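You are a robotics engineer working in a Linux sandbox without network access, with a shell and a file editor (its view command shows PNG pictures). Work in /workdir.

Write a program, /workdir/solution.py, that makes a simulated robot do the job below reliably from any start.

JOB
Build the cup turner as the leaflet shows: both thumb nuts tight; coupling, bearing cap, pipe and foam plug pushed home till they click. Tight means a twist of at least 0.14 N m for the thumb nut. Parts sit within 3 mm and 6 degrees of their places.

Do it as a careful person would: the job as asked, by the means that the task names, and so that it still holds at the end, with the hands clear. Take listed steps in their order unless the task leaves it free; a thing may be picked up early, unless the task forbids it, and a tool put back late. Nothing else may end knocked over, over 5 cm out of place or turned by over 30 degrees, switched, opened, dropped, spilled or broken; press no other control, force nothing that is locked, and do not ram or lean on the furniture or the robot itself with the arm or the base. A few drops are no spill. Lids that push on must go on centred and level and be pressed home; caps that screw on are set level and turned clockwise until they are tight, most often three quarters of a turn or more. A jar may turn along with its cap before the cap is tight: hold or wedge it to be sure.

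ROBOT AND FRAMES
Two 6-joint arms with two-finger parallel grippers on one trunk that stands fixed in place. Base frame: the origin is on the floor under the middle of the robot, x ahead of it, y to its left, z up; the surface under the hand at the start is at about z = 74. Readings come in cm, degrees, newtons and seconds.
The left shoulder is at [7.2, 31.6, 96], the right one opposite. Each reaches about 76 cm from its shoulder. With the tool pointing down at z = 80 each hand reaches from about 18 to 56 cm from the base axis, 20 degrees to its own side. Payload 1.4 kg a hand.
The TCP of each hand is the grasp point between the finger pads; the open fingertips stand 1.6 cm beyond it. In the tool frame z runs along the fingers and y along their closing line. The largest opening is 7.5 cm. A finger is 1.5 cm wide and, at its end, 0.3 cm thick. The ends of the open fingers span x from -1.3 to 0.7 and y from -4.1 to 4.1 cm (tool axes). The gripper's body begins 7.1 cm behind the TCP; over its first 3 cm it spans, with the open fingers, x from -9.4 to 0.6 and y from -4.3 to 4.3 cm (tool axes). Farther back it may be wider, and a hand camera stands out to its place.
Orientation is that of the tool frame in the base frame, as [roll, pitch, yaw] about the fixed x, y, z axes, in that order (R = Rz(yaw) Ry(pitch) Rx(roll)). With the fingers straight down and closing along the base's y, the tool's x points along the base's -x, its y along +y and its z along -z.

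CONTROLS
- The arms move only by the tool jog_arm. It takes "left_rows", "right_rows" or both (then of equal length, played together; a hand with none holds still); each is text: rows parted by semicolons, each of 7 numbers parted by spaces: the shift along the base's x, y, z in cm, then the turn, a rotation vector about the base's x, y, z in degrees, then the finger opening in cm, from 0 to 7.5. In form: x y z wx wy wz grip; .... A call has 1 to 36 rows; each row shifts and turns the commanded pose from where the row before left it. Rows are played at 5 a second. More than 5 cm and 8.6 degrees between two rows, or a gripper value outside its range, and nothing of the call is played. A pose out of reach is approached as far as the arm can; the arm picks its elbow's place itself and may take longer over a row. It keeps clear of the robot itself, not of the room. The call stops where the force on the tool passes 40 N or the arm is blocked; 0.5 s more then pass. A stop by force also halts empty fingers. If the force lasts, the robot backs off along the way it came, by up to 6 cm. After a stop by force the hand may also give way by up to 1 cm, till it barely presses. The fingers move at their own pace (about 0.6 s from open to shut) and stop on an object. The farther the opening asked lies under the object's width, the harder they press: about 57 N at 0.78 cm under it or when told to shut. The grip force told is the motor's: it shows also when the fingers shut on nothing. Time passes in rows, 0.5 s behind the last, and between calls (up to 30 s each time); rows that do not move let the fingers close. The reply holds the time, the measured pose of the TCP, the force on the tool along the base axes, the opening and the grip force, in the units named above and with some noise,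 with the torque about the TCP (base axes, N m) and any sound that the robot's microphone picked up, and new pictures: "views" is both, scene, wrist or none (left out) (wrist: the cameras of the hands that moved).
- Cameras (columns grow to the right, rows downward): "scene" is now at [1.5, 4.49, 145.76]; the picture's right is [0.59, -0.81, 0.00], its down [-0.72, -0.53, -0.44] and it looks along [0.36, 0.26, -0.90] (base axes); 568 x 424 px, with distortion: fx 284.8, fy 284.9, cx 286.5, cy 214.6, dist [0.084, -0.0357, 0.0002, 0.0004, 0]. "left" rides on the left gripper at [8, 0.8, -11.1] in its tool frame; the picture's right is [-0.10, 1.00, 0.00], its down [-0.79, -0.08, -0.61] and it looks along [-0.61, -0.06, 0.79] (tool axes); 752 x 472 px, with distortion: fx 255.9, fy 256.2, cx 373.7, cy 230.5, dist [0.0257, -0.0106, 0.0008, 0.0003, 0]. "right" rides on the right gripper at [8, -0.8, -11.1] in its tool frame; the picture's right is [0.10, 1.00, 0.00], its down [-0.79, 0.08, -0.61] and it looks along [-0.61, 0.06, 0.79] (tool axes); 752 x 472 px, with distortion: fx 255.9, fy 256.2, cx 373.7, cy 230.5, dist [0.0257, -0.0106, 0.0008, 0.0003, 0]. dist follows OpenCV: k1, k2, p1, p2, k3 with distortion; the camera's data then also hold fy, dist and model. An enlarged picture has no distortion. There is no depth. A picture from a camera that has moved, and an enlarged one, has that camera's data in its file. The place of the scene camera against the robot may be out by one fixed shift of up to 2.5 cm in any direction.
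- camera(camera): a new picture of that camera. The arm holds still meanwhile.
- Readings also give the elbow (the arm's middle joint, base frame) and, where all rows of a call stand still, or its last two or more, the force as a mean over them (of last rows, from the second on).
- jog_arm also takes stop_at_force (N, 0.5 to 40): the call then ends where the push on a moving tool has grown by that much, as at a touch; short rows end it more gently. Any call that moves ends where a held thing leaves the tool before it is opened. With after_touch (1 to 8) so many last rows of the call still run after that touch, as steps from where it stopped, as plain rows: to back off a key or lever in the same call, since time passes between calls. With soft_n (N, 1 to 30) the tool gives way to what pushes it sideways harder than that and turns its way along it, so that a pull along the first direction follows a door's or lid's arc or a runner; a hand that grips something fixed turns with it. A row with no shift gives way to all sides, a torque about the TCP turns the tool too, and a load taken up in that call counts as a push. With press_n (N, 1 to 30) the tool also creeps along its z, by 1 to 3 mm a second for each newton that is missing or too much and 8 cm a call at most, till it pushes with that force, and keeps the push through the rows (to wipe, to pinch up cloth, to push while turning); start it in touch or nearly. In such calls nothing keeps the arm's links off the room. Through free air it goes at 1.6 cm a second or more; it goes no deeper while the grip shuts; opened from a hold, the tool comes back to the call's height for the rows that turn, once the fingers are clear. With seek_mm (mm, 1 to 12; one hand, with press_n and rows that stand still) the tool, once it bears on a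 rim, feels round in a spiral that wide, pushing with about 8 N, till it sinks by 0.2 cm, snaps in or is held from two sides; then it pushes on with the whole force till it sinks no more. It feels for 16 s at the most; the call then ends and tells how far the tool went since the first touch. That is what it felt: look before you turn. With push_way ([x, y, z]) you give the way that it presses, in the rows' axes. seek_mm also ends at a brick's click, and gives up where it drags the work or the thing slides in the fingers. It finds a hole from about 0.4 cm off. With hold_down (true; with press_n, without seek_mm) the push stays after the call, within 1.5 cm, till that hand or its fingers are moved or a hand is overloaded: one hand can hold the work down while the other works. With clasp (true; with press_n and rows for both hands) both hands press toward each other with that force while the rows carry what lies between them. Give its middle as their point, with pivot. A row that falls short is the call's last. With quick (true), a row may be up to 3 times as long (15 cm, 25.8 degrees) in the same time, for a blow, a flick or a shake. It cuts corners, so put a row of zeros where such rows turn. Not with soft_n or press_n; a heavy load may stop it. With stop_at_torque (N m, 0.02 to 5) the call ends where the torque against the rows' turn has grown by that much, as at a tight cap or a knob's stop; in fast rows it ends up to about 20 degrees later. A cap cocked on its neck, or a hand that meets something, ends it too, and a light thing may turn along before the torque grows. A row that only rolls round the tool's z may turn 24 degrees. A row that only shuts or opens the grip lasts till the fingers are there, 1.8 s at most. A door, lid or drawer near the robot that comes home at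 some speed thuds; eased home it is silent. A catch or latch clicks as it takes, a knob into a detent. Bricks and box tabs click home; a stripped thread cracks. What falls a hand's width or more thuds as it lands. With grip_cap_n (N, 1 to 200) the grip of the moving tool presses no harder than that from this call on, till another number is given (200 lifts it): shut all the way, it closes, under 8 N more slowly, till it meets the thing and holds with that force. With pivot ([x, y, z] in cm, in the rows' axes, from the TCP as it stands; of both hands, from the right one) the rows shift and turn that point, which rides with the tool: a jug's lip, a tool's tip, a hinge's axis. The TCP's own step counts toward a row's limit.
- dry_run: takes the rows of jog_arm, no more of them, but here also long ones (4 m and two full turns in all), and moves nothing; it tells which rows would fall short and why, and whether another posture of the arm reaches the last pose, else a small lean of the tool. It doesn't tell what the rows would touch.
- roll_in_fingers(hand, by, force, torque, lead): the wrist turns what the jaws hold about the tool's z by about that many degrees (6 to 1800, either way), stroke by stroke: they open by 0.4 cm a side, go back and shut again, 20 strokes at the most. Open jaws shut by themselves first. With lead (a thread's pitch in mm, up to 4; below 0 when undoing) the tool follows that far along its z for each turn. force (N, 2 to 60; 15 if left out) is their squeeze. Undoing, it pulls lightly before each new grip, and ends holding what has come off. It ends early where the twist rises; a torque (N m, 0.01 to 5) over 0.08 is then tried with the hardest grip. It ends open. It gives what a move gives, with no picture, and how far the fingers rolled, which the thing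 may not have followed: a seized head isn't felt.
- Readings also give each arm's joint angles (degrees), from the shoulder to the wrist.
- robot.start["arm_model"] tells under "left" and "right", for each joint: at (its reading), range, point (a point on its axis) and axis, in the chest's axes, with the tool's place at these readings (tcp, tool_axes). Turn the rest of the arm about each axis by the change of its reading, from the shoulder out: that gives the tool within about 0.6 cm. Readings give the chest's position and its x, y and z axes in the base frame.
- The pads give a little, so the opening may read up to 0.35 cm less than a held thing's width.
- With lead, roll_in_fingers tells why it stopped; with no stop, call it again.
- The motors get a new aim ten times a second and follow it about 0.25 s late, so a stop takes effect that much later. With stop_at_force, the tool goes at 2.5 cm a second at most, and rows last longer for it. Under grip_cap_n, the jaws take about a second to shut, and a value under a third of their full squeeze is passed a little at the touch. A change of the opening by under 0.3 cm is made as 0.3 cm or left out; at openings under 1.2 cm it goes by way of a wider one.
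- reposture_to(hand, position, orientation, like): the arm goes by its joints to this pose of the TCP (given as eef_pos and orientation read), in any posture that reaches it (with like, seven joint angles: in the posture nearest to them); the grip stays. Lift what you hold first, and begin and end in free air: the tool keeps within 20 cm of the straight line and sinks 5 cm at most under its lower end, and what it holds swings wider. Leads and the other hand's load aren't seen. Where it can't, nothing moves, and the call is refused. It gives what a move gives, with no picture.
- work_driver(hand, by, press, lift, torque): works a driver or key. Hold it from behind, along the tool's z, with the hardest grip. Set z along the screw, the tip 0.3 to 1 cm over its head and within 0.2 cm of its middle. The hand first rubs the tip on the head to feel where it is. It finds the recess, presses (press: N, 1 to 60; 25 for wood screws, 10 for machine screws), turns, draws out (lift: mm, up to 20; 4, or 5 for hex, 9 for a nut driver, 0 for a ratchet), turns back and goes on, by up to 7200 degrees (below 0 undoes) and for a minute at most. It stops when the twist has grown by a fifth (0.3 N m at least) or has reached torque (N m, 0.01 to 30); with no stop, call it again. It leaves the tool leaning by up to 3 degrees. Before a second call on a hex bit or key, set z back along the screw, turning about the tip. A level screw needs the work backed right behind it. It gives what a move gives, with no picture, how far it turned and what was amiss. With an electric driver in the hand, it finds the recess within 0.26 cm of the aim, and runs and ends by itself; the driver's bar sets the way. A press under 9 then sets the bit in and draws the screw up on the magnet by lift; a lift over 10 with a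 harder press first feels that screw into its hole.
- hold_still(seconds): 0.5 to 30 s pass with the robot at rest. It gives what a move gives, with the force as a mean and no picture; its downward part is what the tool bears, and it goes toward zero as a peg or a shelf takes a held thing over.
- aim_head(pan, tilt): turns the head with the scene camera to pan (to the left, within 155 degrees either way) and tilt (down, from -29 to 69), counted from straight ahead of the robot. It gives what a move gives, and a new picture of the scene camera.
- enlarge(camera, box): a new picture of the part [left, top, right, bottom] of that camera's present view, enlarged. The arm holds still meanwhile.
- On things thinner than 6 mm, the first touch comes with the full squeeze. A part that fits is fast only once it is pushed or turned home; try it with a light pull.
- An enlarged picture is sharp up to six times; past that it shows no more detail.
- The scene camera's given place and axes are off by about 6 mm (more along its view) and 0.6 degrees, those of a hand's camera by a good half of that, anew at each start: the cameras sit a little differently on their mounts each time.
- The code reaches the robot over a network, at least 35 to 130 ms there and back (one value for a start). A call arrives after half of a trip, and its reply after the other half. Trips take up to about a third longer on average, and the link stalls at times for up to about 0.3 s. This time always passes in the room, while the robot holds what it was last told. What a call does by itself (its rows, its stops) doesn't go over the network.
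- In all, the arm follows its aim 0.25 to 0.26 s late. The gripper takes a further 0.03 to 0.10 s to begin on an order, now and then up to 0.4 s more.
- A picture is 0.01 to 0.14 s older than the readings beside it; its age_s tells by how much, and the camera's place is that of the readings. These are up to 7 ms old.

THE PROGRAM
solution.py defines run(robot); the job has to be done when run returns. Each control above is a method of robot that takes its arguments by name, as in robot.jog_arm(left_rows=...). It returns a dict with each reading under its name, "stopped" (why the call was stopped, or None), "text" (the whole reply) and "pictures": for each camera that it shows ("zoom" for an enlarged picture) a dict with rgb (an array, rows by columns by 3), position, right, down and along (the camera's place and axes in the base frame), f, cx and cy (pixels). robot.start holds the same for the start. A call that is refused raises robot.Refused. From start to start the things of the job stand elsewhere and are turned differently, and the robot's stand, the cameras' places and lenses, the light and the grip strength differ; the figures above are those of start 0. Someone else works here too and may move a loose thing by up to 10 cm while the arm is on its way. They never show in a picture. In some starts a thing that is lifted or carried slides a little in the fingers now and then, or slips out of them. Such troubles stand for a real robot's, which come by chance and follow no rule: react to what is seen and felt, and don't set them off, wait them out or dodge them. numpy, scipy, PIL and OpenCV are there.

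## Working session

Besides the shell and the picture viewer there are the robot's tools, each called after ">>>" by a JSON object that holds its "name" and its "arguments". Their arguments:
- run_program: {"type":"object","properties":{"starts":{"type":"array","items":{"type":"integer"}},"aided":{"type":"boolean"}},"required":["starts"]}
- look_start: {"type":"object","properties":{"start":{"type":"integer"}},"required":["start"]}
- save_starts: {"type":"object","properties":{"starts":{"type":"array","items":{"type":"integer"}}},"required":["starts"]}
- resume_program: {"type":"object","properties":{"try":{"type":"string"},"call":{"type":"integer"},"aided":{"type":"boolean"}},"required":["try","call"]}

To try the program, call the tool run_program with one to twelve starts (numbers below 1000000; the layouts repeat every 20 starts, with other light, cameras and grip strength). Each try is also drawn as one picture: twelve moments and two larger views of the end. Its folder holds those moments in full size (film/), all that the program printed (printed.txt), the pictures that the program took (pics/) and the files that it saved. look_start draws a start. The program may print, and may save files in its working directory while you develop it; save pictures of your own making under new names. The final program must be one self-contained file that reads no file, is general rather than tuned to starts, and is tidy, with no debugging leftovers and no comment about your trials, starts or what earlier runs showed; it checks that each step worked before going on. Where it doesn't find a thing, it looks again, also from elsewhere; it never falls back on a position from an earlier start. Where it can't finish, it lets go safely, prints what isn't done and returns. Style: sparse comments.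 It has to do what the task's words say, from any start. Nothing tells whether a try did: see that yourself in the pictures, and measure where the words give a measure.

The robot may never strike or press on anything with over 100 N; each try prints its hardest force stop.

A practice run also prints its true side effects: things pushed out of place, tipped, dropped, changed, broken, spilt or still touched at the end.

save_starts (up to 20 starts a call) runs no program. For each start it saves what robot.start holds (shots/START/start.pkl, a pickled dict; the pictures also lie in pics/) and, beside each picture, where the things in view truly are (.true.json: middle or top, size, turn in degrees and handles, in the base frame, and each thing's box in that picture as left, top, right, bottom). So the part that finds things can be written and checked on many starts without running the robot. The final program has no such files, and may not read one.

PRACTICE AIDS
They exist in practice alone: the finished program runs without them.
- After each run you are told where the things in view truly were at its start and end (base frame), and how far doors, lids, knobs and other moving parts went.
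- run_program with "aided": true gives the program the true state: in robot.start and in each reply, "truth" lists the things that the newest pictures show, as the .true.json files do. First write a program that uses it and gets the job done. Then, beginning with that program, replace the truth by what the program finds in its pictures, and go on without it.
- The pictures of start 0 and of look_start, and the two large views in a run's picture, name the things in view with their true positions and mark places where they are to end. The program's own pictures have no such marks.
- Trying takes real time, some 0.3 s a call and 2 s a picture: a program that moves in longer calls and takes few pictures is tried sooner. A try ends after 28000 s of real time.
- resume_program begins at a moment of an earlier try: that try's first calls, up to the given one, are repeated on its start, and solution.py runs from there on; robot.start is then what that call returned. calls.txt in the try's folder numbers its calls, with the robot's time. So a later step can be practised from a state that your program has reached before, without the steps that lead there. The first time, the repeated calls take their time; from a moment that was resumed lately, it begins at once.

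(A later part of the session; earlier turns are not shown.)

>>> {"name": "run_program", "arguments": {"starts": [168,162,163,167,170,175,176,177,178,182,187,188]}}

```text
start 168: the program ran to its end; ended at 2093 s after 827 calls; force stops 0; side effects: none; picture: runs/076_start168/film.png
truly, at the start (base frame, cm): turner base middle [36.4, 18.2, 75.0], turned -172.0 degrees; motor upright middle [45.6, 50.1, 81.0], turned -100.0 degrees; pipe upright middle [44.4, 43.2, 80.0], turned -100.0 degrees; drip tray middle [30.1, -17.2, 76.7], turned -120.0 degrees; geared motor middle [43.0, 35.2, 79.0], turned 85.0 degrees; clamp bar middle [25.9, 55.0, 76.4], turned -114.0 degrees; bearing bush middle [38.2, -23.4, 77.6], turned 127.0 degrees; thumb nut middle [56.3, 43.4, 74.6], turned 150.0 degrees; thumb nut middle [24.1, 32.0, 74.6], turned 56.0 degrees; shaft coupling middle [39.1, -16.5, 77.1], turned 83.0 degrees; bearing cap middle [29.9, 42.7, 76.4], turned -81.0 degrees; banded pipe middle [47.2, -16.0, 76.8], turned 127.0 degrees; green foam plug middle [40.2, -8.4, 78.6], turned -98.0 degrees; pipe parts board middle [37.8, -14.8, 75.0], turned -97.0 degrees; motor parts board middle [38.3, 43.2, 75.4], turned -100.0 degrees; purple t-shirt middle [40.1, -54.0, 76.8], its own corners (two of the hem, then the upper outer ends) [[38.3, -60.3, 74.2], [47.0, -57.4, 74.2], [49.7, -54.4, 74.1], [31.9, -58.4, 74.1]], the middle of its top edge [42.2, -44.0, 74.2], 20% lying open
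truly, at the end (base frame, cm): turner base middle [38.9, 13.8, 75.0], turned -95.0 degrees; motor upright middle [40.0, 25.3, 81.3], turned -95.0 degrees; pipe upright middle [38.9, 14.3, 80.3], turned -95.0 degrees; drip tray middle [38.0, 5.4, 76.6], turned -95.0 degrees; geared motor middle [39.9, 24.5, 83.6], turned 85.0 degrees; clamp bar middle [40.1, 25.3, 86.6], turned 84.0 degrees; bearing bush middle [38.9, 14.3, 83.6], turned -5.0 degrees; thumb nut middle [36.3, 25.6, 87.8], turned 25.0 degrees; thumb nut middle [43.7, 24.9, 87.8], turned -102.0 degrees; shaft coupling middle [39.7, 21.9, 83.6], turned -5.0 degrees; bearing cap middle [38.9, 14.3, 85.8], turned -96.0 degrees; banded pipe middle [38.7, 12.0, 83.5], turned 6.0 degrees; green foam plug middle [37.8, 3.2, 83.4], turned 155.0 degrees; motor parts board middle [38.4, 43.3, 75.4], turned -100.0 degrees; purple t-shirt middle [40.1, -54.0, 76.8], its own corners (two of the hem, then the upper outer ends) [[38.3, -60.3, 74.2], [47.0, -57.4, 74.2], [49.7, -54.4, 74.1], [31.9, -58.4, 74.1]], the middle of its top edge [42.2, -44.0, 74.2], 20% lying open

start 162: the program ran to its end; ended at 1700 s after 717 calls; force stops 0; side effects: none; picture: runs/076_start162/film.png
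truly, at the start (base frame, cm): turner base middle [50.9, 10.7, 75.0], turned -85.0 degrees; motor upright middle [53.5, 49.1, 81.0], turned -102.0 degrees; pipe upright middle [52.0, 42.2, 80.0], turned -102.0 degrees; drip tray middle [35.8, -23.2, 76.7], turned 95.0 degrees; geared motor middle [50.3, 34.3, 79.0], turned 83.0 degrees; clamp bar middle [36.4, 50.3, 76.4], turned 9.0 degrees; bearing bush middle [46.3, -28.2, 77.6], turned 134.0 degrees; thumb nut middle [45.2, 40.5, 76.4], turned -12.0 degrees; thumb nut middle [37.3, 31.2, 75.0], turned -158.0 degrees; shaft coupling middle [45.8, -21.2, 77.1], turned 94.0 degrees; bearing cap middle [40.8, 38.0, 76.4], turned -12.0 degrees; banded pipe middle [53.7, -19.1, 76.8], turned 134.0 degrees; green foam plug middle [45.2, -13.0, 78.6], turned -86.0 degrees; pipe parts board middle [44.2, -19.8, 75.0], turned -86.0 degrees; motor parts board middle [45.9, 42.5, 75.4], turned -102.0 degrees
truly, at the end (base frame, cm): turner base middle [36.5, 9.6, 75.0], turned -90.0 degrees; motor upright middle [36.6, 21.1, 81.3], turned -90.0 degrees; pipe upright middle [36.6, 10.1, 80.3], turned -91.0 degrees; drip tray middle [36.6, 1.1, 76.6], turned 90.0 degrees; geared motor middle [36.6, 20.3, 83.6], turned -97.0 degrees; clamp bar middle [36.6, 21.2, 86.6], turned -91.0 degrees; bearing bush middle [36.5, 10.1, 83.6], turned 0.0 degrees; thumb nut middle [32.9, 21.2, 87.8], turned -23.0 degrees; thumb nut middle [40.3, 21.1, 87.8], turned -56.0 degrees; shaft coupling middle [36.6, 17.7, 83.6], turned 45.0 degrees; bearing cap middle [36.6, 10.1, 85.8], turned 90.0 degrees; banded pipe middle [36.5, 7.7, 83.5], turned 101.0 degrees; green foam plug middle [36.5, -1.1, 83.4], turned 178.0 degrees

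start 163: the program ran to its end; ended at 2055 s after 830 calls; force stops 0; side effects: none; picture: runs/076_start163/film.png
truly, at the start (base frame, cm): turner base middle [26.4, 19.2, 75.0], turned -88.0 degrees; motor upright middle [34.4, 60.4, 81.0], turned -92.0 degrees; pipe upright middle [34.1, 53.4, 80.0], turned -92.0 degrees; drip tray middle [25.4, -14.6, 76.7], turned 35.0 degrees; geared motor middle [33.9, 45.3, 79.0], turned 92.0 degrees; clamp bar middle [18.5, 62.2, 76.4], turned -124.0 degrees; bearing bush middle [34.8, -20.1, 77.6], turned 141.0 degrees; thumb nut middle [25.7, 50.4, 76.4], turned -107.0 degrees; thumb nut middle [30.0, 37.3, 74.6], turned 172.0 degrees; shaft coupling middle [34.5, -13.1, 77.1], turned 92.0 degrees; bearing cap middle [17.3, 51.3, 76.4], turned -174.0 degrees; banded pipe middle [42.5, -11.3, 76.8], turned 141.0 degrees; green foam plug middle [34.2, -4.9, 78.6], turned -88.0 degrees; pipe parts board middle [33.0, -11.7, 75.0], turned -88.0 degrees; motor parts board middle [28.1, 52.6, 75.4], turned -92.0 degrees; purple t-shirt middle [35.1, -49.0, 76.8], its own corners (two of the hem, then the upper outer ends) [[33.3, -55.3, 74.2], [42.0, -52.4, 74.2], [44.7, -49.4, 74.1], [26.9, -53.4, 74.1]], the middle of its top edge [37.2, -39.0, 74.2], 20% lying open
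truly, at the end (base frame, cm): turner base middle [39.1, 18.5, 75.0], turned -90.0 degrees; motor upright middle [39.1, 30.0, 81.3], turned -90.0 degrees; pipe upright middle [39.1, 19.1, 80.4], turned -90.0 degrees; drip tray middle [39.1, 10.0, 76.6], turned -90.0 degrees; geared motor middle [39.1, 29.3, 83.6], turned 89.0 degrees; clamp bar middle [39.2, 30.1, 86.6], turned 90.0 degrees; bearing bush middle [39.1, 19.1, 83.6], turned -1.0 degrees; thumb nut middle [35.4, 30.0, 87.8], turned 120.0 degrees; thumb nut middle [42.8, 30.0, 87.8], turned -131.0 degrees; shaft coupling middle [39.1, 26.7, 83.6], turned 168.0 degrees; bearing cap middle [39.1, 19.2, 85.8], turned -90.0 degrees; banded pipe middle [39.1, 16.7, 83.5], turned 1.0 degrees; green foam plug middle [39.1, 7.9, 83.5], turned 175.0 degrees; motor parts board middle [28.1, 52.6, 75.4], turned -92.0 degrees; purple t-shirt middle [35.1, -49.0, 76.8], its own corners (two of the hem, then the upper outer ends) [[33.3, -55.3, 74.2], [42.0, -52.4, 74.2], [44.7, -49.4, 74.1], [26.9, -53.4, 74.1]], the middle of its top edge [37.2, -39.0, 74.2], 20% lying open

start 167: the program ran to its end; ended at 1710 s after 712 calls; force stops 0; side effects: none; picture: runs/076_start167/film.png
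truly, at the start (base frame, cm): turner base middle [34.7, 21.7, 75.0], turned 125.0 degrees; motor upright middle [42.5, 59.0, 81.0], turned -90.0 degrees; pipe upright middle [42.5, 52.0, 80.0], turned -90.0 degrees; drip tray middle [30.8, -8.7, 76.7], turned -99.0 degrees; geared motor middle [42.5, 43.9, 79.0], turned 95.0 degrees; clamp bar middle [26.9, 60.1, 76.4], turned -96.0 degrees; bearing bush middle [39.4, -18.7, 77.6], turned 169.0 degrees; thumb nut middle [33.4, 50.0, 76.4], turned 55.0 degrees; thumb nut middle [40.8, 37.0, 74.6], turned 178.0 degrees; shaft coupling middle [40.5, -11.8, 77.1], turned 81.0 degrees; bearing cap middle [31.8, 55.0, 76.4], turned 16.0 degrees; banded pipe middle [48.6, -11.6, 76.8], turned 169.0 degrees; green foam plug middle [41.8, -3.7, 78.6], turned -99.0 degrees; pipe parts board middle [39.2, -10.1, 75.0], turned -99.0 degrees; motor parts board middle [36.5, 51.0, 75.4], turned -90.0 degrees; purple t-shirt middle [40.1, -49.0, 76.8], its own corners (two of the hem, then the upper outer ends) [[38.3, -55.3, 74.2], [47.0, -52.4, 74.2], [49.7, -49.4, 74.1], [31.9, -53.4, 74.1]], the middle of its top edge [42.2, -39.0, 74.2], 20% lying open
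truly, at the end (base frame, cm): turner base middle [31.6, 21.1, 75.0], turned -91.0 degrees; motor upright middle [31.7, 32.7, 81.3], turned -91.0 degrees; pipe upright middle [31.6, 21.6, 80.3], turned -91.0 degrees; drip tray middle [31.5, 12.6, 76.6], turned -90.0 degrees; geared motor middle [31.7, 31.9, 83.6], turned -94.0 degrees; clamp bar middle [31.7, 32.8, 86.6], turned -91.0 degrees; bearing bush middle [31.6, 21.6, 83.6], turned 179.0 degrees; thumb nut middle [28.0, 32.7, 87.8], turned -106.0 degrees; thumb nut middle [35.4, 32.7, 87.8], turned 17.0 degrees; shaft coupling middle [31.7, 29.3, 83.6], turned 1.0 degrees; bearing cap middle [31.6, 21.6, 85.8], turned -91.0 degrees; banded pipe middle [31.6, 19.3, 83.5], turned 28.0 degrees; green foam plug middle [31.6, 10.5, 83.4], turned 179.0 degrees; motor parts board middle [36.5, 51.0, 75.4], turned -90.0 degrees; purple t-shirt middle [40.1, -49.0, 76.8], its own corners (two of the hem, then the upper outer ends) [[38.3, -55.3, 74.2], [47.0, -52.4, 74.2], [49.7, -49.4, 74.1], [31.9, -53.4, 74.1]], the middle of its top edge [42.2, -39.0, 74.2], 20% lying open

start 170: the program ran to its end; ended at 1893 s after 825 calls; force stops 0; side effects: none; picture: runs/076_start170/film.png
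truly, at the start (base frame, cm): turner base middle [45.0, 11.2, 75.0], turned 113.0 degrees; motor upright middle [50.8, 50.3, 81.0], turned -88.0 degrees; pipe upright middle [51.0, 43.3, 80.0], turned -88.0 degrees; drip tray middle [38.5, -19.1, 76.7], turned -106.0 degrees; geared motor middle [51.2, 35.1, 79.0], turned 97.0 degrees; clamp bar middle [37.8, 50.4, 76.4], turned -88.0 degrees; bearing bush middle [45.8, -28.8, 77.6], turned -179.0 degrees; thumb nut middle [29.8, 47.8, 74.6], turned 2.0 degrees; thumb nut middle [56.7, 26.6, 74.6], turned -10.0 degrees; shaft coupling middle [46.4, -21.8, 77.1], turned 85.0 degrees; bearing cap middle [36.9, 40.5, 76.4], turned -76.0 degrees; banded pipe middle [54.5, -21.0, 76.8], turned -179.0 degrees; green foam plug middle [47.1, -13.6, 78.6], turned -95.0 degrees; pipe parts board middle [45.1, -20.2, 75.0], turned -95.0 degrees; motor parts board middle [45.0, 42.1, 75.4], turned -88.0 degrees; purple t-shirt middle [50.1, -59.0, 76.8], its own corners (two of the hem, then the upper outer ends) [[48.3, -65.3, 74.2], [57.0, -62.4, 74.2], [59.7, -59.4, 74.1], [41.9, -63.4, 74.1]], the middle of its top edge [52.2, -49.0, 74.2], 20% lying open
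truly, at the end (base frame, cm): turner base middle [38.2, 11.3, 75.0], turned -89.0 degrees; motor upright middle [38.1, 22.8, 81.3], turned -89.0 degrees; pipe upright middle [38.2, 11.7, 80.4], turned -89.0 degrees; drip tray middle [38.4, 2.8, 76.6], turned -89.0 degrees; geared motor middle [38.1, 22.0, 83.6], turned -76.0 degrees; clamp bar middle [38.0, 22.9, 86.6], turned -89.0 degrees; bearing bush middle [38.1, 11.6, 83.6], turned 2.0 degrees; thumb nut middle [34.4, 22.7, 87.8], turned -65.0 degrees; thumb nut middle [41.8, 22.8, 87.8], turned -48.0 degrees; shaft coupling middle [38.1, 19.4, 83.6], turned 2.0 degrees; bearing cap middle [38.2, 11.7, 85.8], turned 91.0 degrees; banded pipe middle [38.2, 9.4, 83.5], turned 118.0 degrees; green foam plug middle [38.2, 0.6, 83.4], turned 179.0 degrees

start 175: the program ran to its end; ended at 2092 s after 847 calls; force stops 0; side effects: none; picture: runs/076_start175/film.png
truly, at the start (base frame, cm): turner base middle [41.5, 16.9, 75.0], turned 13.0 degrees; motor upright middle [47.7, 54.3, 81.0], turned -84.0 degrees; pipe upright middle [48.4, 47.3, 80.0], turned -84.0 degrees; drip tray middle [34.7, -7.7, 76.7], turned 75.0 degrees; geared motor middle [49.3, 39.2, 79.0], turned 101.0 degrees; clamp bar middle [34.0, 51.0, 76.4], turned -99.0 degrees; bearing bush middle [45.5, -20.4, 77.6], turned -115.0 degrees; thumb nut middle [39.8, 36.9, 76.4], turned 133.0 degrees; thumb nut middle [34.6, 31.8, 75.1], turned -173.0 degrees; shaft coupling middle [45.8, -13.4, 77.1], turned 88.0 degrees; bearing cap middle [30.8, 41.4, 76.4], turned -124.0 degrees; banded pipe middle [53.8, -12.2, 76.8], turned -115.0 degrees; green foam plug middle [46.1, -5.2, 78.6], turned -92.0 degrees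; motor parts board middle [42.6, 45.7, 75.4], turned -84.0 degrees; pipe parts board middle [44.3, -11.8, 75.0], turned -92.0 degrees; purple t-shirt middle [45.1, -49.0, 76.8], its own corners (two of the hem, then the upper outer ends) [[43.3, -55.3, 74.2], [52.0, -52.4, 74.2], [54.7, -49.4, 74.1], [36.9, -53.4, 74.1]], the middle of its top edge [47.2, -39.0, 74.2], 20% lying open
truly, at the end (base frame, cm): turner base middle [45.0, 17.6, 75.0], turned -90.0 degrees; motor upright middle [45.1, 29.1, 81.3], turned -90.0 degrees; pipe upright middle [45.1, 18.1, 80.3], turned -90.0 degrees; drip tray middle [45.1, 9.1, 76.6], turned 90.0 degrees; geared motor middle [45.1, 28.4, 83.6], turned 101.0 degrees; clamp bar middle [45.0, 29.2, 86.6], turned -91.0 degrees; bearing bush middle [45.0, 18.2, 83.6], turned 0.0 degrees; thumb nut middle [48.8, 29.1, 87.8], turned 81.0 degrees; thumb nut middle [41.4, 29.2, 87.8], turned -58.0 degrees; shaft coupling middle [45.1, 25.8, 83.6], turned 9.0 degrees; bearing cap middle [45.1, 18.1, 85.8], turned 90.0 degrees; banded pipe middle [45.0, 15.8, 83.5], turned 1.0 degrees; green foam plug middle [45.0, 7.0, 83.5], turned 179.0 degrees

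start 176: the program ran to its end; ended at 1589 s after 676 calls; force stops 0; side effects: none; picture: runs/076_start176/film.png
truly, at the start (base frame, cm): turner base middle [41.1, 10.3, 75.0], turned -93.0 degrees; motor upright middle [45.1, 50.3, 81.0], turned -90.0 degrees; pipe upright middle [45.1, 43.3, 80.0], turned -90.0 degrees; drip tray middle [28.7, -14.2, 76.7], turned -90.0 degrees; geared motor middle [45.1, 35.2, 79.0], turned 94.0 degrees; clamp bar middle [25.2, 52.2, 76.4], turned -166.0 degrees; bearing bush middle [40.1, -29.5, 77.6], turned -103.0 degrees; thumb nut middle [31.9, 46.5, 76.4], turned -49.0 degrees; thumb nut middle [28.8, 26.8, 74.6], turned -138.0 degrees; shaft coupling middle [39.4, -22.5, 77.1], turned 96.0 degrees; bearing cap middle [36.5, 50.4, 76.4], turned 55.0 degrees; banded pipe middle [47.2, -20.2, 76.8], turned -103.0 degrees; green foam plug middle [38.5, -14.3, 78.6], turned -84.0 degrees; pipe parts board middle [37.7, -21.2, 75.0], turned -84.0 degrees; motor parts board middle [39.1, 42.3, 75.4], turned -90.0 degrees; purple t-shirt middle [40.1, -59.0, 76.8], its own corners (two of the hem, then the upper outer ends) [[38.3, -65.3, 74.2], [47.0, -62.4, 74.2], [49.7, -59.4, 74.1], [31.9, -63.4, 74.1]], the middle of its top edge [42.2, -49.0, 74.2], 20% lying open
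truly, at the end (base frame, cm): turner base middle [41.1, 10.5, 75.0], turned -93.0 degrees; motor upright middle [41.8, 21.9, 81.3], turned -93.0 degrees; pipe upright middle [41.2, 10.9, 80.4], turned -93.0 degrees; drip tray middle [40.7, 2.0, 76.6], turned -93.0 degrees; geared motor middle [41.7, 21.1, 83.6], turned -106.0 degrees; clamp bar middle [41.7, 22.0, 86.6], turned 86.0 degrees; bearing bush middle [41.2, 10.9, 83.6], turned -2.0 degrees; thumb nut middle [38.1, 22.1, 87.8], turned -117.0 degrees; thumb nut middle [45.4, 21.7, 87.8], turned 100.0 degrees; shaft coupling middle [41.6, 18.6, 83.6], turned -2.0 degrees; bearing cap middle [41.2, 10.9, 85.8], turned 87.0 degrees; banded pipe middle [41.0, 8.6, 83.5], turned 102.0 degrees; green foam plug middle [40.5, -0.2, 83.4], turned 67.0 degrees; purple t-shirt middle [40.1, -59.0, 76.8], its own corners (two of the hem, then the upper outer ends) [[38.3, -65.3, 74.2], [47.0, -62.4, 74.2], [49.7, -59.4, 74.1], [31.9, -63.4, 74.1]], the middle of its top edge [42.2, -49.0, 74.2], 20% lying open; motor parts board middle [39.1, 42.3, 75.4], turned -90.0 degrees

start 177: the program ran to its end; ended at 2034 s after 785 calls; force stops 0; side effects: none; picture: runs/076_start177/film.png
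truly, at the start (base frame, cm): turner base middle [32.9, 29.3, 75.0], turned 87.0 degrees; motor upright middle [44.3, 68.8, 81.0], turned -82.0 degrees; pipe upright middle [45.3, 61.8, 80.0], turned -82.0 degrees; drip tray middle [26.7, 5.3, 76.7], turned 82.0 degrees; geared motor middle [46.4, 53.8, 79.0], turned 105.0 degrees; clamp bar middle [39.8, 65.0, 76.4], turned -82.0 degrees; bearing bush middle [40.4, -8.8, 77.6], turned -90.0 degrees; thumb nut middle [22.7, 56.0, 74.6], turned -8.0 degrees; thumb nut middle [44.1, 46.6, 74.6], turned 135.0 degrees; shaft coupling middle [40.1, -1.8, 77.1], turned 93.0 degrees; bearing cap middle [51.5, 73.5, 76.4], turned -19.0 degrees; banded pipe middle [48.0, 0.1, 76.8], turned -90.0 degrees; green foam plug middle [39.6, 6.3, 78.6], turned -87.0 degrees; pipe parts board middle [38.5, -0.4, 75.0], turned -87.0 degrees; motor parts board middle [39.5, 60.0, 75.4], turned -82.0 degrees; purple t-shirt middle [45.1, -39.0, 76.8], its own corners (two of the hem, then the upper outer ends) [[43.3, -45.3, 74.2], [52.0, -42.4, 74.2], [54.7, -39.4, 74.1], [36.9, -43.4, 74.1]], the middle of its top edge [47.2, -29.0, 74.2], 20% lying open
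truly, at the end (base frame, cm): turner base middle [31.2, 29.2, 75.0], turned -100.0 degrees; motor upright middle [33.1, 40.3, 81.4], turned -100.0 degrees; pipe upright middle [31.3, 29.7, 80.3], turned -100.0 degrees; drip tray middle [29.8, 20.7, 76.6], turned 80.0 degrees; geared motor middle [33.0, 39.5, 83.6], turned 80.0 degrees; clamp bar middle [33.1, 40.3, 86.6], turned -100.0 degrees; bearing bush middle [31.3, 29.7, 83.6], turned 170.0 degrees; thumb nut middle [29.5, 40.8, 87.9], turned 118.0 degrees; thumb nut middle [36.8, 39.5, 87.9], turned 142.0 degrees; shaft coupling middle [32.6, 37.0, 83.5], turned -2.0 degrees; bearing cap middle [31.3, 29.7, 85.8], turned -100.0 degrees; banded pipe middle [30.8, 27.1, 83.5], turned -5.0 degrees; green foam plug middle [29.3, 18.5, 83.5], turned 169.0 degrees; motor parts board middle [39.5, 60.0, 75.4], turned -82.0 degrees
Stopped, as no hand can push on the clamp bar. Not done: straightening the uprights

start 178: the program ran to its end; ended at 1413 s after 611 calls; force stops 0; side effects: none; picture: runs/076_start178/film.png
truly, at the start (base frame, cm): turner base middle [38.7, 23.3, 75.0], turned -95.0 degrees; motor upright middle [40.9, 62.9, 81.0], turned -97.0 degrees; pipe upright middle [40.1, 55.9, 80.0], turned -97.0 degrees; drip tray middle [23.3, 1.2, 76.7], turned 86.0 degrees; geared motor middle [39.1, 47.9, 79.0], turned 87.0 degrees; clamp bar middle [25.5, 66.9, 76.4], turned -39.0 degrees; bearing bush middle [33.0, -14.8, 77.6], turned -110.0 degrees; thumb nut middle [31.5, 56.9, 76.4], turned -139.0 degrees; thumb nut middle [28.3, 42.6, 74.6], turned 22.0 degrees; shaft coupling middle [33.2, -7.8, 77.1], turned 88.0 degrees; bearing cap middle [22.2, 54.6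, 76.4], turned -90.0 degrees; banded pipe middle [41.2, -6.5, 76.8], turned -110.0 degrees; green foam plug middle [33.4, 0.4, 78.6], turned -92.0 degrees; motor parts board middle [34.0, 55.7, 75.4], turned -97.0 degrees; pipe parts board middle [31.7, -6.2, 75.0], turned -92.0 degrees; purple t-shirt middle [35.1, -44.0, 76.8], its own corners (two of the hem, then the upper outer ends) [[33.3, -50.3, 74.2], [42.0, -47.4, 74.2], [44.7, -44.4, 74.1], [26.9, -48.4, 74.1]], the middle of its top edge [37.2, -34.0, 74.2], 20% lying open
truly, at the end (base frame, cm): turner base middle [38.7, 23.3, 75.0], turned -95.0 degrees; motor upright middle [39.6, 34.8, 81.3], turned -95.0 degrees; pipe upright middle [38.7, 23.8, 80.3], turned -95.0 degrees; drip tray middle [37.9, 14.9, 76.6], turned 85.0 degrees; geared motor middle [39.5, 34.0, 83.6], turned 93.0 degrees; clamp bar middle [39.5, 34.9, 86.6], turned -96.0 degrees; bearing bush middle [38.7, 23.8, 83.6], turned 33.0 degrees; thumb nut middle [35.9, 35.1, 87.8], turned 34.0 degrees; thumb nut middle [43.3, 34.5, 87.8], turned -124.0 degrees; shaft coupling middle [39.3, 31.4, 83.6], turned 2.0 degrees; bearing cap middle [38.7, 23.8, 85.8], turned 85.0 degrees; banded pipe middle [38.6, 21.4, 83.5], turned -4.0 degrees; green foam plug middle [37.9, 12.7, 83.4], turned 167.0 degrees; purple t-shirt middle [35.1, -44.0, 76.8], its own corners (two of the hem, then the upper outer ends) [[33.3, -50.3, 74.2], [42.0, -47.4, 74.2], [44.7, -44.4, 74.1], [26.9, -48.4, 74.1]], the middle of its top edge [37.2, -34.0, 74.2], 20% lying open; motor parts board middle [34.0, 55.7, 75.4], turned -97.0 degrees

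start 182: the program ran to its end; ended at 1691 s after 699 calls; force stops 0; side effects: none; picture: runs/076_start182/film.png
truly, at the start (base frame, cm): turner base middle [50.9, 10.7, 75.0], turned -85.0 degrees; motor upright middle [53.5, 49.1, 81.0], turned -102.0 degrees; pipe upright middle [52.0, 42.2, 80.0], turned -102.0 degrees; drip tray middle [35.8, -23.2, 76.7], turned 95.0 degrees; geared motor middle [50.3, 34.3, 79.0], turned 83.0 degrees; clamp bar middle [36.4, 50.3, 76.4], turned 9.0 degrees; bearing bush middle [46.3, -28.2, 77.6], turned 134.0 degrees; thumb nut middle [45.2, 40.5, 76.4], turned -12.0 degrees; thumb nut middle [37.3, 31.2, 75.0], turned -158.0 degrees; shaft coupling middle [45.8, -21.2, 77.1], turned 94.0 degrees; bearing cap middle [40.8, 38.0, 76.4], turned -12.0 degrees; banded pipe middle [53.7, -19.1, 76.8], turned 134.0 degrees; green foam plug middle [45.2, -13.0, 78.6], turned -86.0 degrees; pipe parts board middle [44.2, -19.8, 75.0], turned -86.0 degrees; motor parts board middle [45.9, 42.5, 75.4], turned -102.0 degrees; purple t-shirt middle [50.1, -59.0, 76.8], its own corners (two of the hem, then the upper outer ends) [[48.3, -65.3, 74.2], [57.0, -62.4, 74.2], [59.7, -59.4, 74.1], [41.9, -63.4, 74.1]], the middle of its top edge [52.2, -49.0, 74.2], 20% lying open
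truly, at the end (base frame, cm): turner base middle [35.9, 10.4, 75.0], turned -90.0 degrees; motor upright middle [35.8, 21.9, 81.3], turned -90.0 degrees; pipe upright middle [35.9, 11.0, 80.4], turned -90.0 degrees; drip tray middle [36.0, 1.9, 76.6], turned 91.0 degrees; geared motor middle [35.8, 21.0, 83.6], turned 90.0 degrees; clamp bar middle [35.8, 21.9, 86.6], turned -91.0 degrees; bearing bush middle [35.9, 11.1, 83.6], turned -1.0 degrees; thumb nut middle [32.1, 21.8, 87.8], turned -10.0 degrees; thumb nut middle [39.5, 21.8, 87.8], turned -65.0 degrees; shaft coupling middle [35.8, 18.4, 83.6], turned 1.0 degrees; bearing cap middle [35.9, 11.1, 85.8], turned 91.0 degrees; banded pipe middle [35.9, 8.4, 83.5], turned 63.0 degrees; green foam plug middle [35.9, -0.4, 83.5], turned 24.0 degrees

start 187: the program ran to its end; ended at 2874 s after 1003 calls; force stops 0; side effects: none; picture: runs/076_start187/film.png
truly, at the start (base frame, cm): turner base middle [34.7, 21.7, 75.0], turned 125.0 degrees; motor upright middle [42.5, 59.0, 81.0], turned -90.0 degrees; pipe upright middle [42.5, 52.0, 80.0], turned -90.0 degrees; drip tray middle [30.8, -8.7, 76.7], turned -99.0 degrees; geared motor middle [42.5, 43.9, 79.0], turned 95.0 degrees; clamp bar middle [26.9, 60.1, 76.4], turned -96.0 degrees; bearing bush middle [39.4, -18.7, 77.6], turned 169.0 degrees; thumb nut middle [33.4, 50.0, 76.4], turned 55.0 degrees; thumb nut middle [40.7, 37.0, 74.6], turned 178.0 degrees; shaft coupling middle [40.5, -11.8, 77.1], turned 81.0 degrees; bearing cap middle [31.8, 55.0, 76.4], turned 16.0 degrees; banded pipe middle [48.6, -11.5, 76.8], turned 169.0 degrees; green foam plug middle [41.8, -3.7, 78.6], turned -99.0 degrees;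 pipe parts board middle [39.2, -10.0, 75.0], turned -99.0 degrees; motor parts board middle [36.5, 51.0, 75.4], turned -90.0 degrees; purple t-shirt middle [40.1, -49.0, 76.8], its own corners (two of the hem, then the upper outer ends) [[38.3, -55.3, 74.2], [47.0, -52.4, 74.2], [49.7, -49.4, 74.1], [31.9, -53.4, 74.1]], the middle of its top edge [42.2, -39.0, 74.2], 20% lying open
truly, at the end (base frame, cm): turner base middle [30.2, 21.5, 75.0], turned -90.0 degrees; motor upright middle [30.1, 33.0, 81.3], turned -90.0 degrees; pipe upright middle [30.2, 22.0, 80.4], turned -90.0 degrees; drip tray middle [30.3, 13.0, 76.6], turned -90.0 degrees; geared motor middle [30.1, 32.3, 83.6], turned 88.0 degrees; clamp bar middle [30.1, 33.1, 86.6], turned -90.0 degrees; bearing bush middle [30.2, 22.1, 83.6], turned -179.0 degrees; thumb nut middle [26.4, 33.0, 87.8], turned -84.0 degrees; thumb nut middle [33.8, 33.1, 87.8], turned -172.0 degrees; shaft coupling middle [30.1, 29.7, 83.6], turned 0.0 degrees; bearing cap middle [30.2, 22.1, 85.8], turned 91.0 degrees; banded pipe middle [30.2, 19.7, 83.5], turned 176.0 degrees; green foam plug middle [30.3, 10.9, 83.5], turned 179.0 degrees; motor parts board middle [36.5, 51.0, 75.4], turned -90.0 degrees; purple t-shirt middle [40.1, -49.0, 76.8], its own corners (two of the hem, then the upper outer ends) [[38.3, -55.3, 74.2], [47.0, -52.4, 74.2], [49.7, -49.4, 74.1], [31.9, -53.4, 74.1]], the middle of its top edge [42.2, -39.0, 74.2], 20% lying open

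start 188: the program ran to its end; ended at 1926 s after 804 calls; force stops 0; side effects: none; picture: runs/076_start188/film.png
truly, at the start (base frame, cm): turner base middle [36.4, 18.2, 75.0], turned -172.0 degrees; motor upright middle [45.6, 50.1, 81.0], turned -100.0 degrees; pipe upright middle [44.4, 43.2, 80.0], turned -100.0 degrees; drip tray middle [30.1, -17.2, 76.7], turned -120.0 degrees; geared motor middle [43.0, 35.2, 79.0], turned 85.0 degrees; clamp bar middle [25.9, 55.0, 76.4], turned -114.0 degrees; bearing bush middle [38.2, -23.4, 77.6], turned 127.0 degrees; thumb nut middle [56.3, 43.4, 74.6], turned 150.0 degrees; thumb nut middle [24.1, 32.0, 74.6], turned 56.0 degrees; shaft coupling middle [39.1, -16.5, 77.1], turned 83.0 degrees; bearing cap middle [29.9, 42.7, 76.4], turned -81.0 degrees; banded pipe middle [47.2, -16.0, 76.8], turned 127.0 degrees; green foam plug middle [40.2, -8.4, 78.6], turned -98.0 degrees; motor parts board middle [38.3, 43.2, 75.4], turned -100.0 degrees; pipe parts board middle [37.8, -14.8, 75.0], turned -97.0 degrees
truly, at the end (base frame, cm): turner base middle [38.6, 13.8, 75.0], turned -94.0 degrees; motor upright middle [39.4, 25.2, 81.3], turned -95.0 degrees; pipe upright middle [38.6, 14.2, 80.4], turned -94.0 degrees; drip tray middle [37.9, 5.4, 76.6], turned -94.0 degrees; geared motor middle [39.4, 24.5, 83.6], turned -83.0 degrees; clamp bar middle [39.4, 25.3, 86.6], turned 85.0 degrees; bearing bush middle [38.6, 14.2, 83.6], turned -4.0 degrees; thumb nut middle [35.8, 25.5, 87.8], turned 71.0 degrees; thumb nut middle [43.1, 24.9, 87.8], turned -82.0 degrees; shaft coupling middle [39.2, 21.9, 83.6], turned -4.0 degrees; bearing cap middle [38.6, 14.2, 85.8], turned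 85.0 degrees; banded pipe middle [38.4, 11.9, 83.5], turned 100.0 degrees; green foam plug middle [37.7, 3.1, 83.4], turned 164.0 degrees; purple t-shirt middle [40.1, -54.0, 76.8], its own corners (two of the hem, then the upper outer ends) [[38.3, -60.3, 74.2], [47.0, -57.4, 74.2], [49.7, -54.4, 74.1], [31.9, -58.4, 74.1]], the middle of its top edge [42.2, -44.0, 74.2], 20% lying open; motor parts board middle [38.4, 43.2, 75.4], turned -100.0 degrees
```

```bash
cd /workdir; cmp solution.py /tmp/final_1821.py && echo same; python -m py_compile solution.py && echo compiles; grep -n "open(\|pickle\|imwrite\|\.save(\|truth" solution.py | head; for r in runs/076_*; do echo "== $r hold_still=$(grep -c hold_still $r/calls.txt) calls=$(wc -l < $r/calls.txt)"; tail -n 5 $r/printed.txt; done
```

```text
same
compiles
== runs/076_start162 hold_still=2 calls=717
== runs/076_start163 hold_still=2 calls=830
== runs/076_start167 hold_still=1 calls=712
== runs/076_start168 hold_still=1 calls=827
== runs/076_start170 hold_still=5 calls=825
== runs/076_start175 hold_still=2 calls=847
== runs/076_start176 hold_still=0 calls=676
== runs/076_start177 hold_still=6 calls=785
Stopped, as no hand can push on the clamp bar. Not done: straightening the uprights
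== runs/076_start178 hold_still=0 calls=611
== runs/076_start182 hold_still=1 calls=699
== runs/076_start187 hold_still=5 calls=1003
== runs/076_start188 hold_still=4 calls=804
```

```bash
cd /workdir; grep -n "hold_still" solution.py; ls runs/076_start187 | head -20; for r in runs/076_*; do echo "== $r"; grep -n hold_still $r/calls.txt | cut -c1-110; done; grep -il "thud\|slip" runs/076_*/*.txt runs/076_*/*.json 2>/dev/null | head -20; sed -n 1,5p runs/076_start187/calls.txt | cut -c1-250
```

```text
2783:        self.call('hold_still', seconds=1)
calls.txt
film
film.png
pics
printed.txt
solution.py
== runs/076_start162
42:42 62.6 s hold_still
249:249 517.8 s hold_still
== runs/076_start163
595:595 1422.4 s hold_still
645:645 1586.0 s hold_still
== runs/076_start167
510:510 1198.3 s hold_still
== runs/076_start168
178:178 385.1 s hold_still
== runs/076_start170
575:575 1285.7 s hold_still
718:718 1631.7 s hold_still
722:722 1639.4 s hold_still
746:746 1694.3 s hold_still
769:769 1744.1 s hold_still
== runs/076_start175
610:610 1472.8 s hold_still
658:658 1618.0 s hold_still
== runs/076_start176
== runs/076_start177
749:749 1901.8 s hold_still
756:756 1928.9 s hold_still
763:763 1954.9 s hold_still
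770:770 1980.6 s hold_still
777:777 2005.4 s hold_still
784:784 2033.7 s hold_still
== runs/076_start178
== runs/076_start182
109:109 228.1 s hold_still
== runs/076_start187
349:349 773.7 s hold_still
417:417 1073.8 s hold_still
522:522 1543.8 s hold_still
533:533 1592.5 s hold_still
788:788 2322.2 s hold_still
== runs/076_start188
179:179 370.5 s hold_still
579:579 1339.0 s hold_still
592:592 1379.6 s hold_still
734:734 1732.3 s hold_still
1 2.1 s camera
2 2.2 s enlarge
3 6.6 s jog_arm
4 14.0 s jog_arm
5 15.1 s aim_head
```

```bash
cd /workdir; sed -n 2765,2897p solution.py
```

```text
            arm, twin, opening = self.fetch(thing, [self.right] if thing.name == 'pipe' else self.arms)
            self.insert(arm, thing, twin)
            if nut:
                arm = self.start_nut(arm, thing, opening)
            elif thing.name in ('coupling', 'pipe'):
                self.press_held(arm, thing, opening)
            else:
                self.release(arm, thing, opening, seat.proud * (not self.clicked()))
        if nut:
            self.screw(arm, thing)
        elif seat.force and not self.clicked():
            self.press_loose(thing)
        if loose or not thing.known:
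            self.put(thing, self.things[seat.host], self.seat(thing)[0], spread(0.1, 1.5))
        thing.fitted = True

    def recover(self):
        """Frees the hands after a mishap."""
        self.call('hold_still', seconds=1)
        for arm in self.arms:
            thing = arm.held
            if thing and (arm.opening < arm.hold - 0.6 or self.clicked()):
                self.put(thing, self.table, thing.T, spread(0, 0))
                arm.held, thing.known, thing.item = None, False, Item(thing.shape.mesh, thing)
                arm.exit = None if arm.exit is None else -4.5 * arm.T[:3, 2]
            if not arm.held and arm.order < arm.opening - 0.3:
                self.fingers(arm, arm.opening + 1, grip_cap_n=200)
        for arm in sorted(self.arms, key=lambda a: a.held is not None):
            with contextlib.suppress(Trouble):
                self.drop_base(arm) if arm.held is self.base else self.leave(arm)
        if self.base.known:
            with contextlib.suppress(*MISHAPS):
                self.expect(self.base, self.picture('scene', self.base.corners(), 3), 0.05)

    def attempt(self, step, *arguments):
        for self.whim in range(6):
            try:
                return step(*arguments)
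            except MISHAPS as trouble:
                reason = trouble
                self.recover()
        raise reason

    def prepare(self):
        self.attempt(self.survey)
        self.attempt(self.place_base)
        for part in self.strays():
            if norm((part.T - self.base.T)[:2, 3]) < 26:
                try:
                    self.attempt(self.make_way, part)
                except MISHAPS:
                    self.retire()

    def undone(self):
        return [name for name in SEATS if name not in self.done]

    def shut_in(self, thing):
        """Whether a part lies loose between the uprights, while the pipe upright can still be taken out."""
        x, y, z = apply(inv(self.base.T), thing.middle())
        lies = not (thing.fitted or isinstance(thing.parent, Arm)) and -13 < x < 3 and abs(y) < 7 and z < 6
        return lies and 'pipe upright' in self.done and 'bearing cap' not in self.done

    def dig_out(self, thing):
        """Has one hand hold the pipe upright aside, while the other frees a part that lies between the uprights."""
        upright, bush = self.things['pipe upright'], self.things['bush']
        self.done = [name for name in self.done if name not in (upright.name, bush.name)]
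        if bush.fitted:
            self.make_way(bush)
        self.locate(thing)
        if not isinstance(upright.parent, Arm):
            self.locate(upright)
            grips = [(arm, grip) for arm in self.arms for grip in self.picks(arm, upright)]
            upright.known = False
            spare = {arm: len(self.picks(self.other(arm), thing)) for arm in self.arms}
            upright.known = True
            arm, grip = min(grips, key=lambda option: option[1].cost - spare[option[0]])
            self.pick_up(arm, upright, grip)
        self.travel(upright.parent, PARKED)
        self.make_way(thing)

    def build(self):
        digs = 0
        while self.undone():
            thing, self.sounds = self.things[self.undone()[0]], ''
            try:
                self.attempt(self.fit, thing)
                self.done.append(thing.name)
            except Trouble:
                digs += 1
                if digs > 2 or not self.shut_in(thing):
                    raise
                self.attempt(self.dig_out, thing)
        self.attempt(self.straighten)

    def lay_down(self, arm):
        """Puts a held part on a free spot, or else lowers it where it is."""
        thing = arm.held
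        station = self.shelf(thing, [])(arm, thing, self.picks(arm, thing))
        _, place, grip = station.cheapest()
        with contextlib.suppress(Trouble):
            if place is not None:
                self.put_down(arm, thing, station.places[place], grip.opening)
        if arm.held:
            room, rows, depth = self.room(arm), moved(arm.T, self.load(arm, arm.opening)), 0
            while depth < 30 and room.clearance(moved(pose(-depth * Z), rows)) > 0.4:
                depth += 0.3
            with contextlib.suppress(Trouble):
                self.slide(arm, shifted(arm.T, -depth * Z))
            self.let_go(arm, arm.width + 1)
            thing.known = False

    def retire(self):
        """Empties the hands and takes them away from the work."""
        for arm in self.arms:
            with contextlib.suppress(*MISHAPS):
                if arm.held:
                    self.lay_down(arm)
                self.leave(arm)
        for arm in self.arms:
            with contextlib.suppress(Trouble):
                self.park(arm)


def run(robot):
    builder = Builder(robot)
    try:
        builder.prepare()
        builder.build()
    except MISHAPS as trouble:
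        left = builder.undone() or ['straightening the uprights']
        print(f'Stopped, as {trouble}. Not done:', ', '.join(left))
    finally:
        builder.retire()
```

View /workdir/runs/076_start187/film.png

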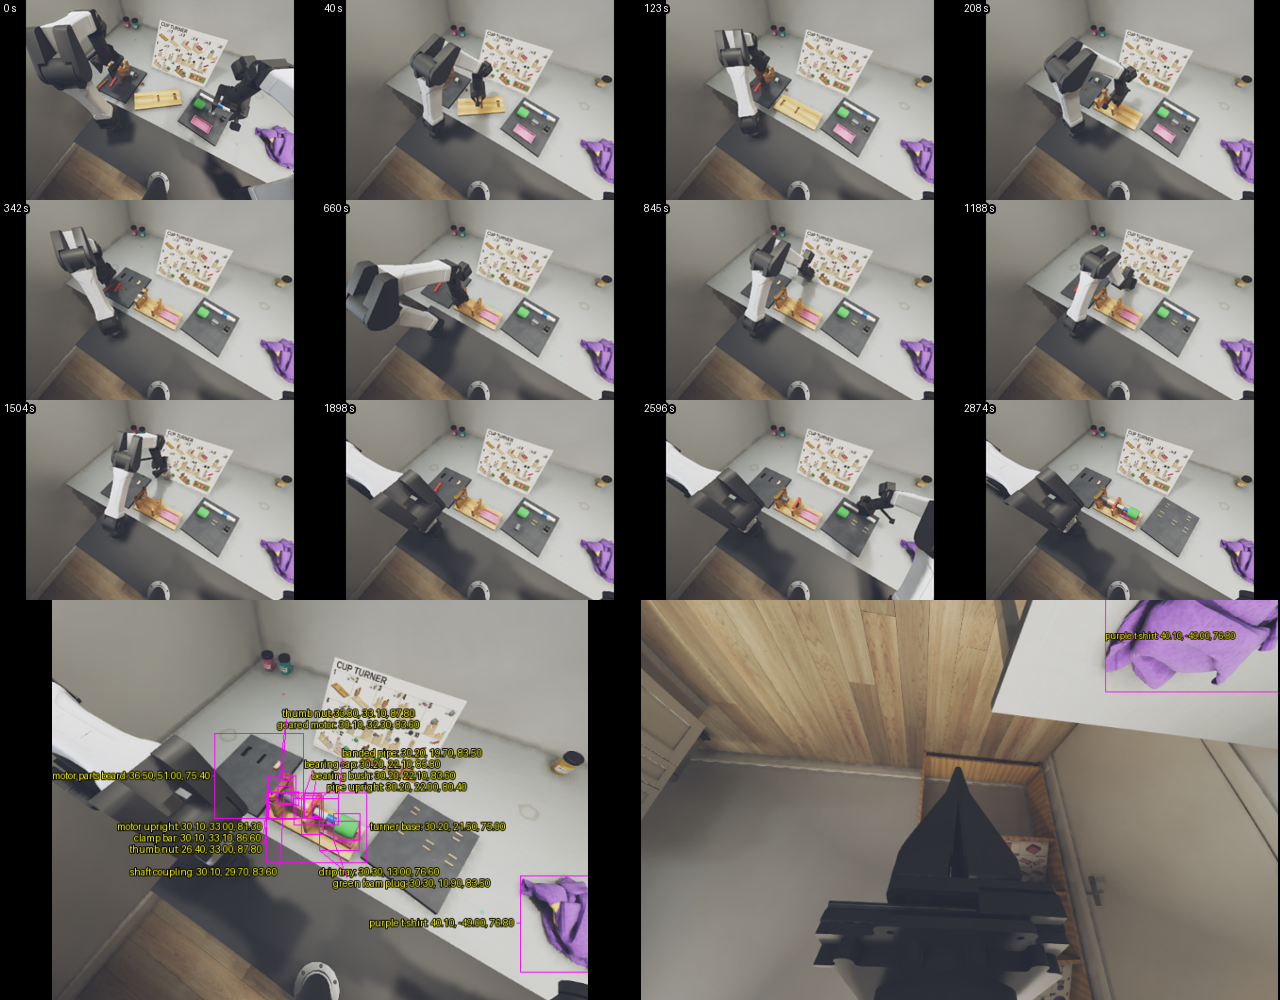

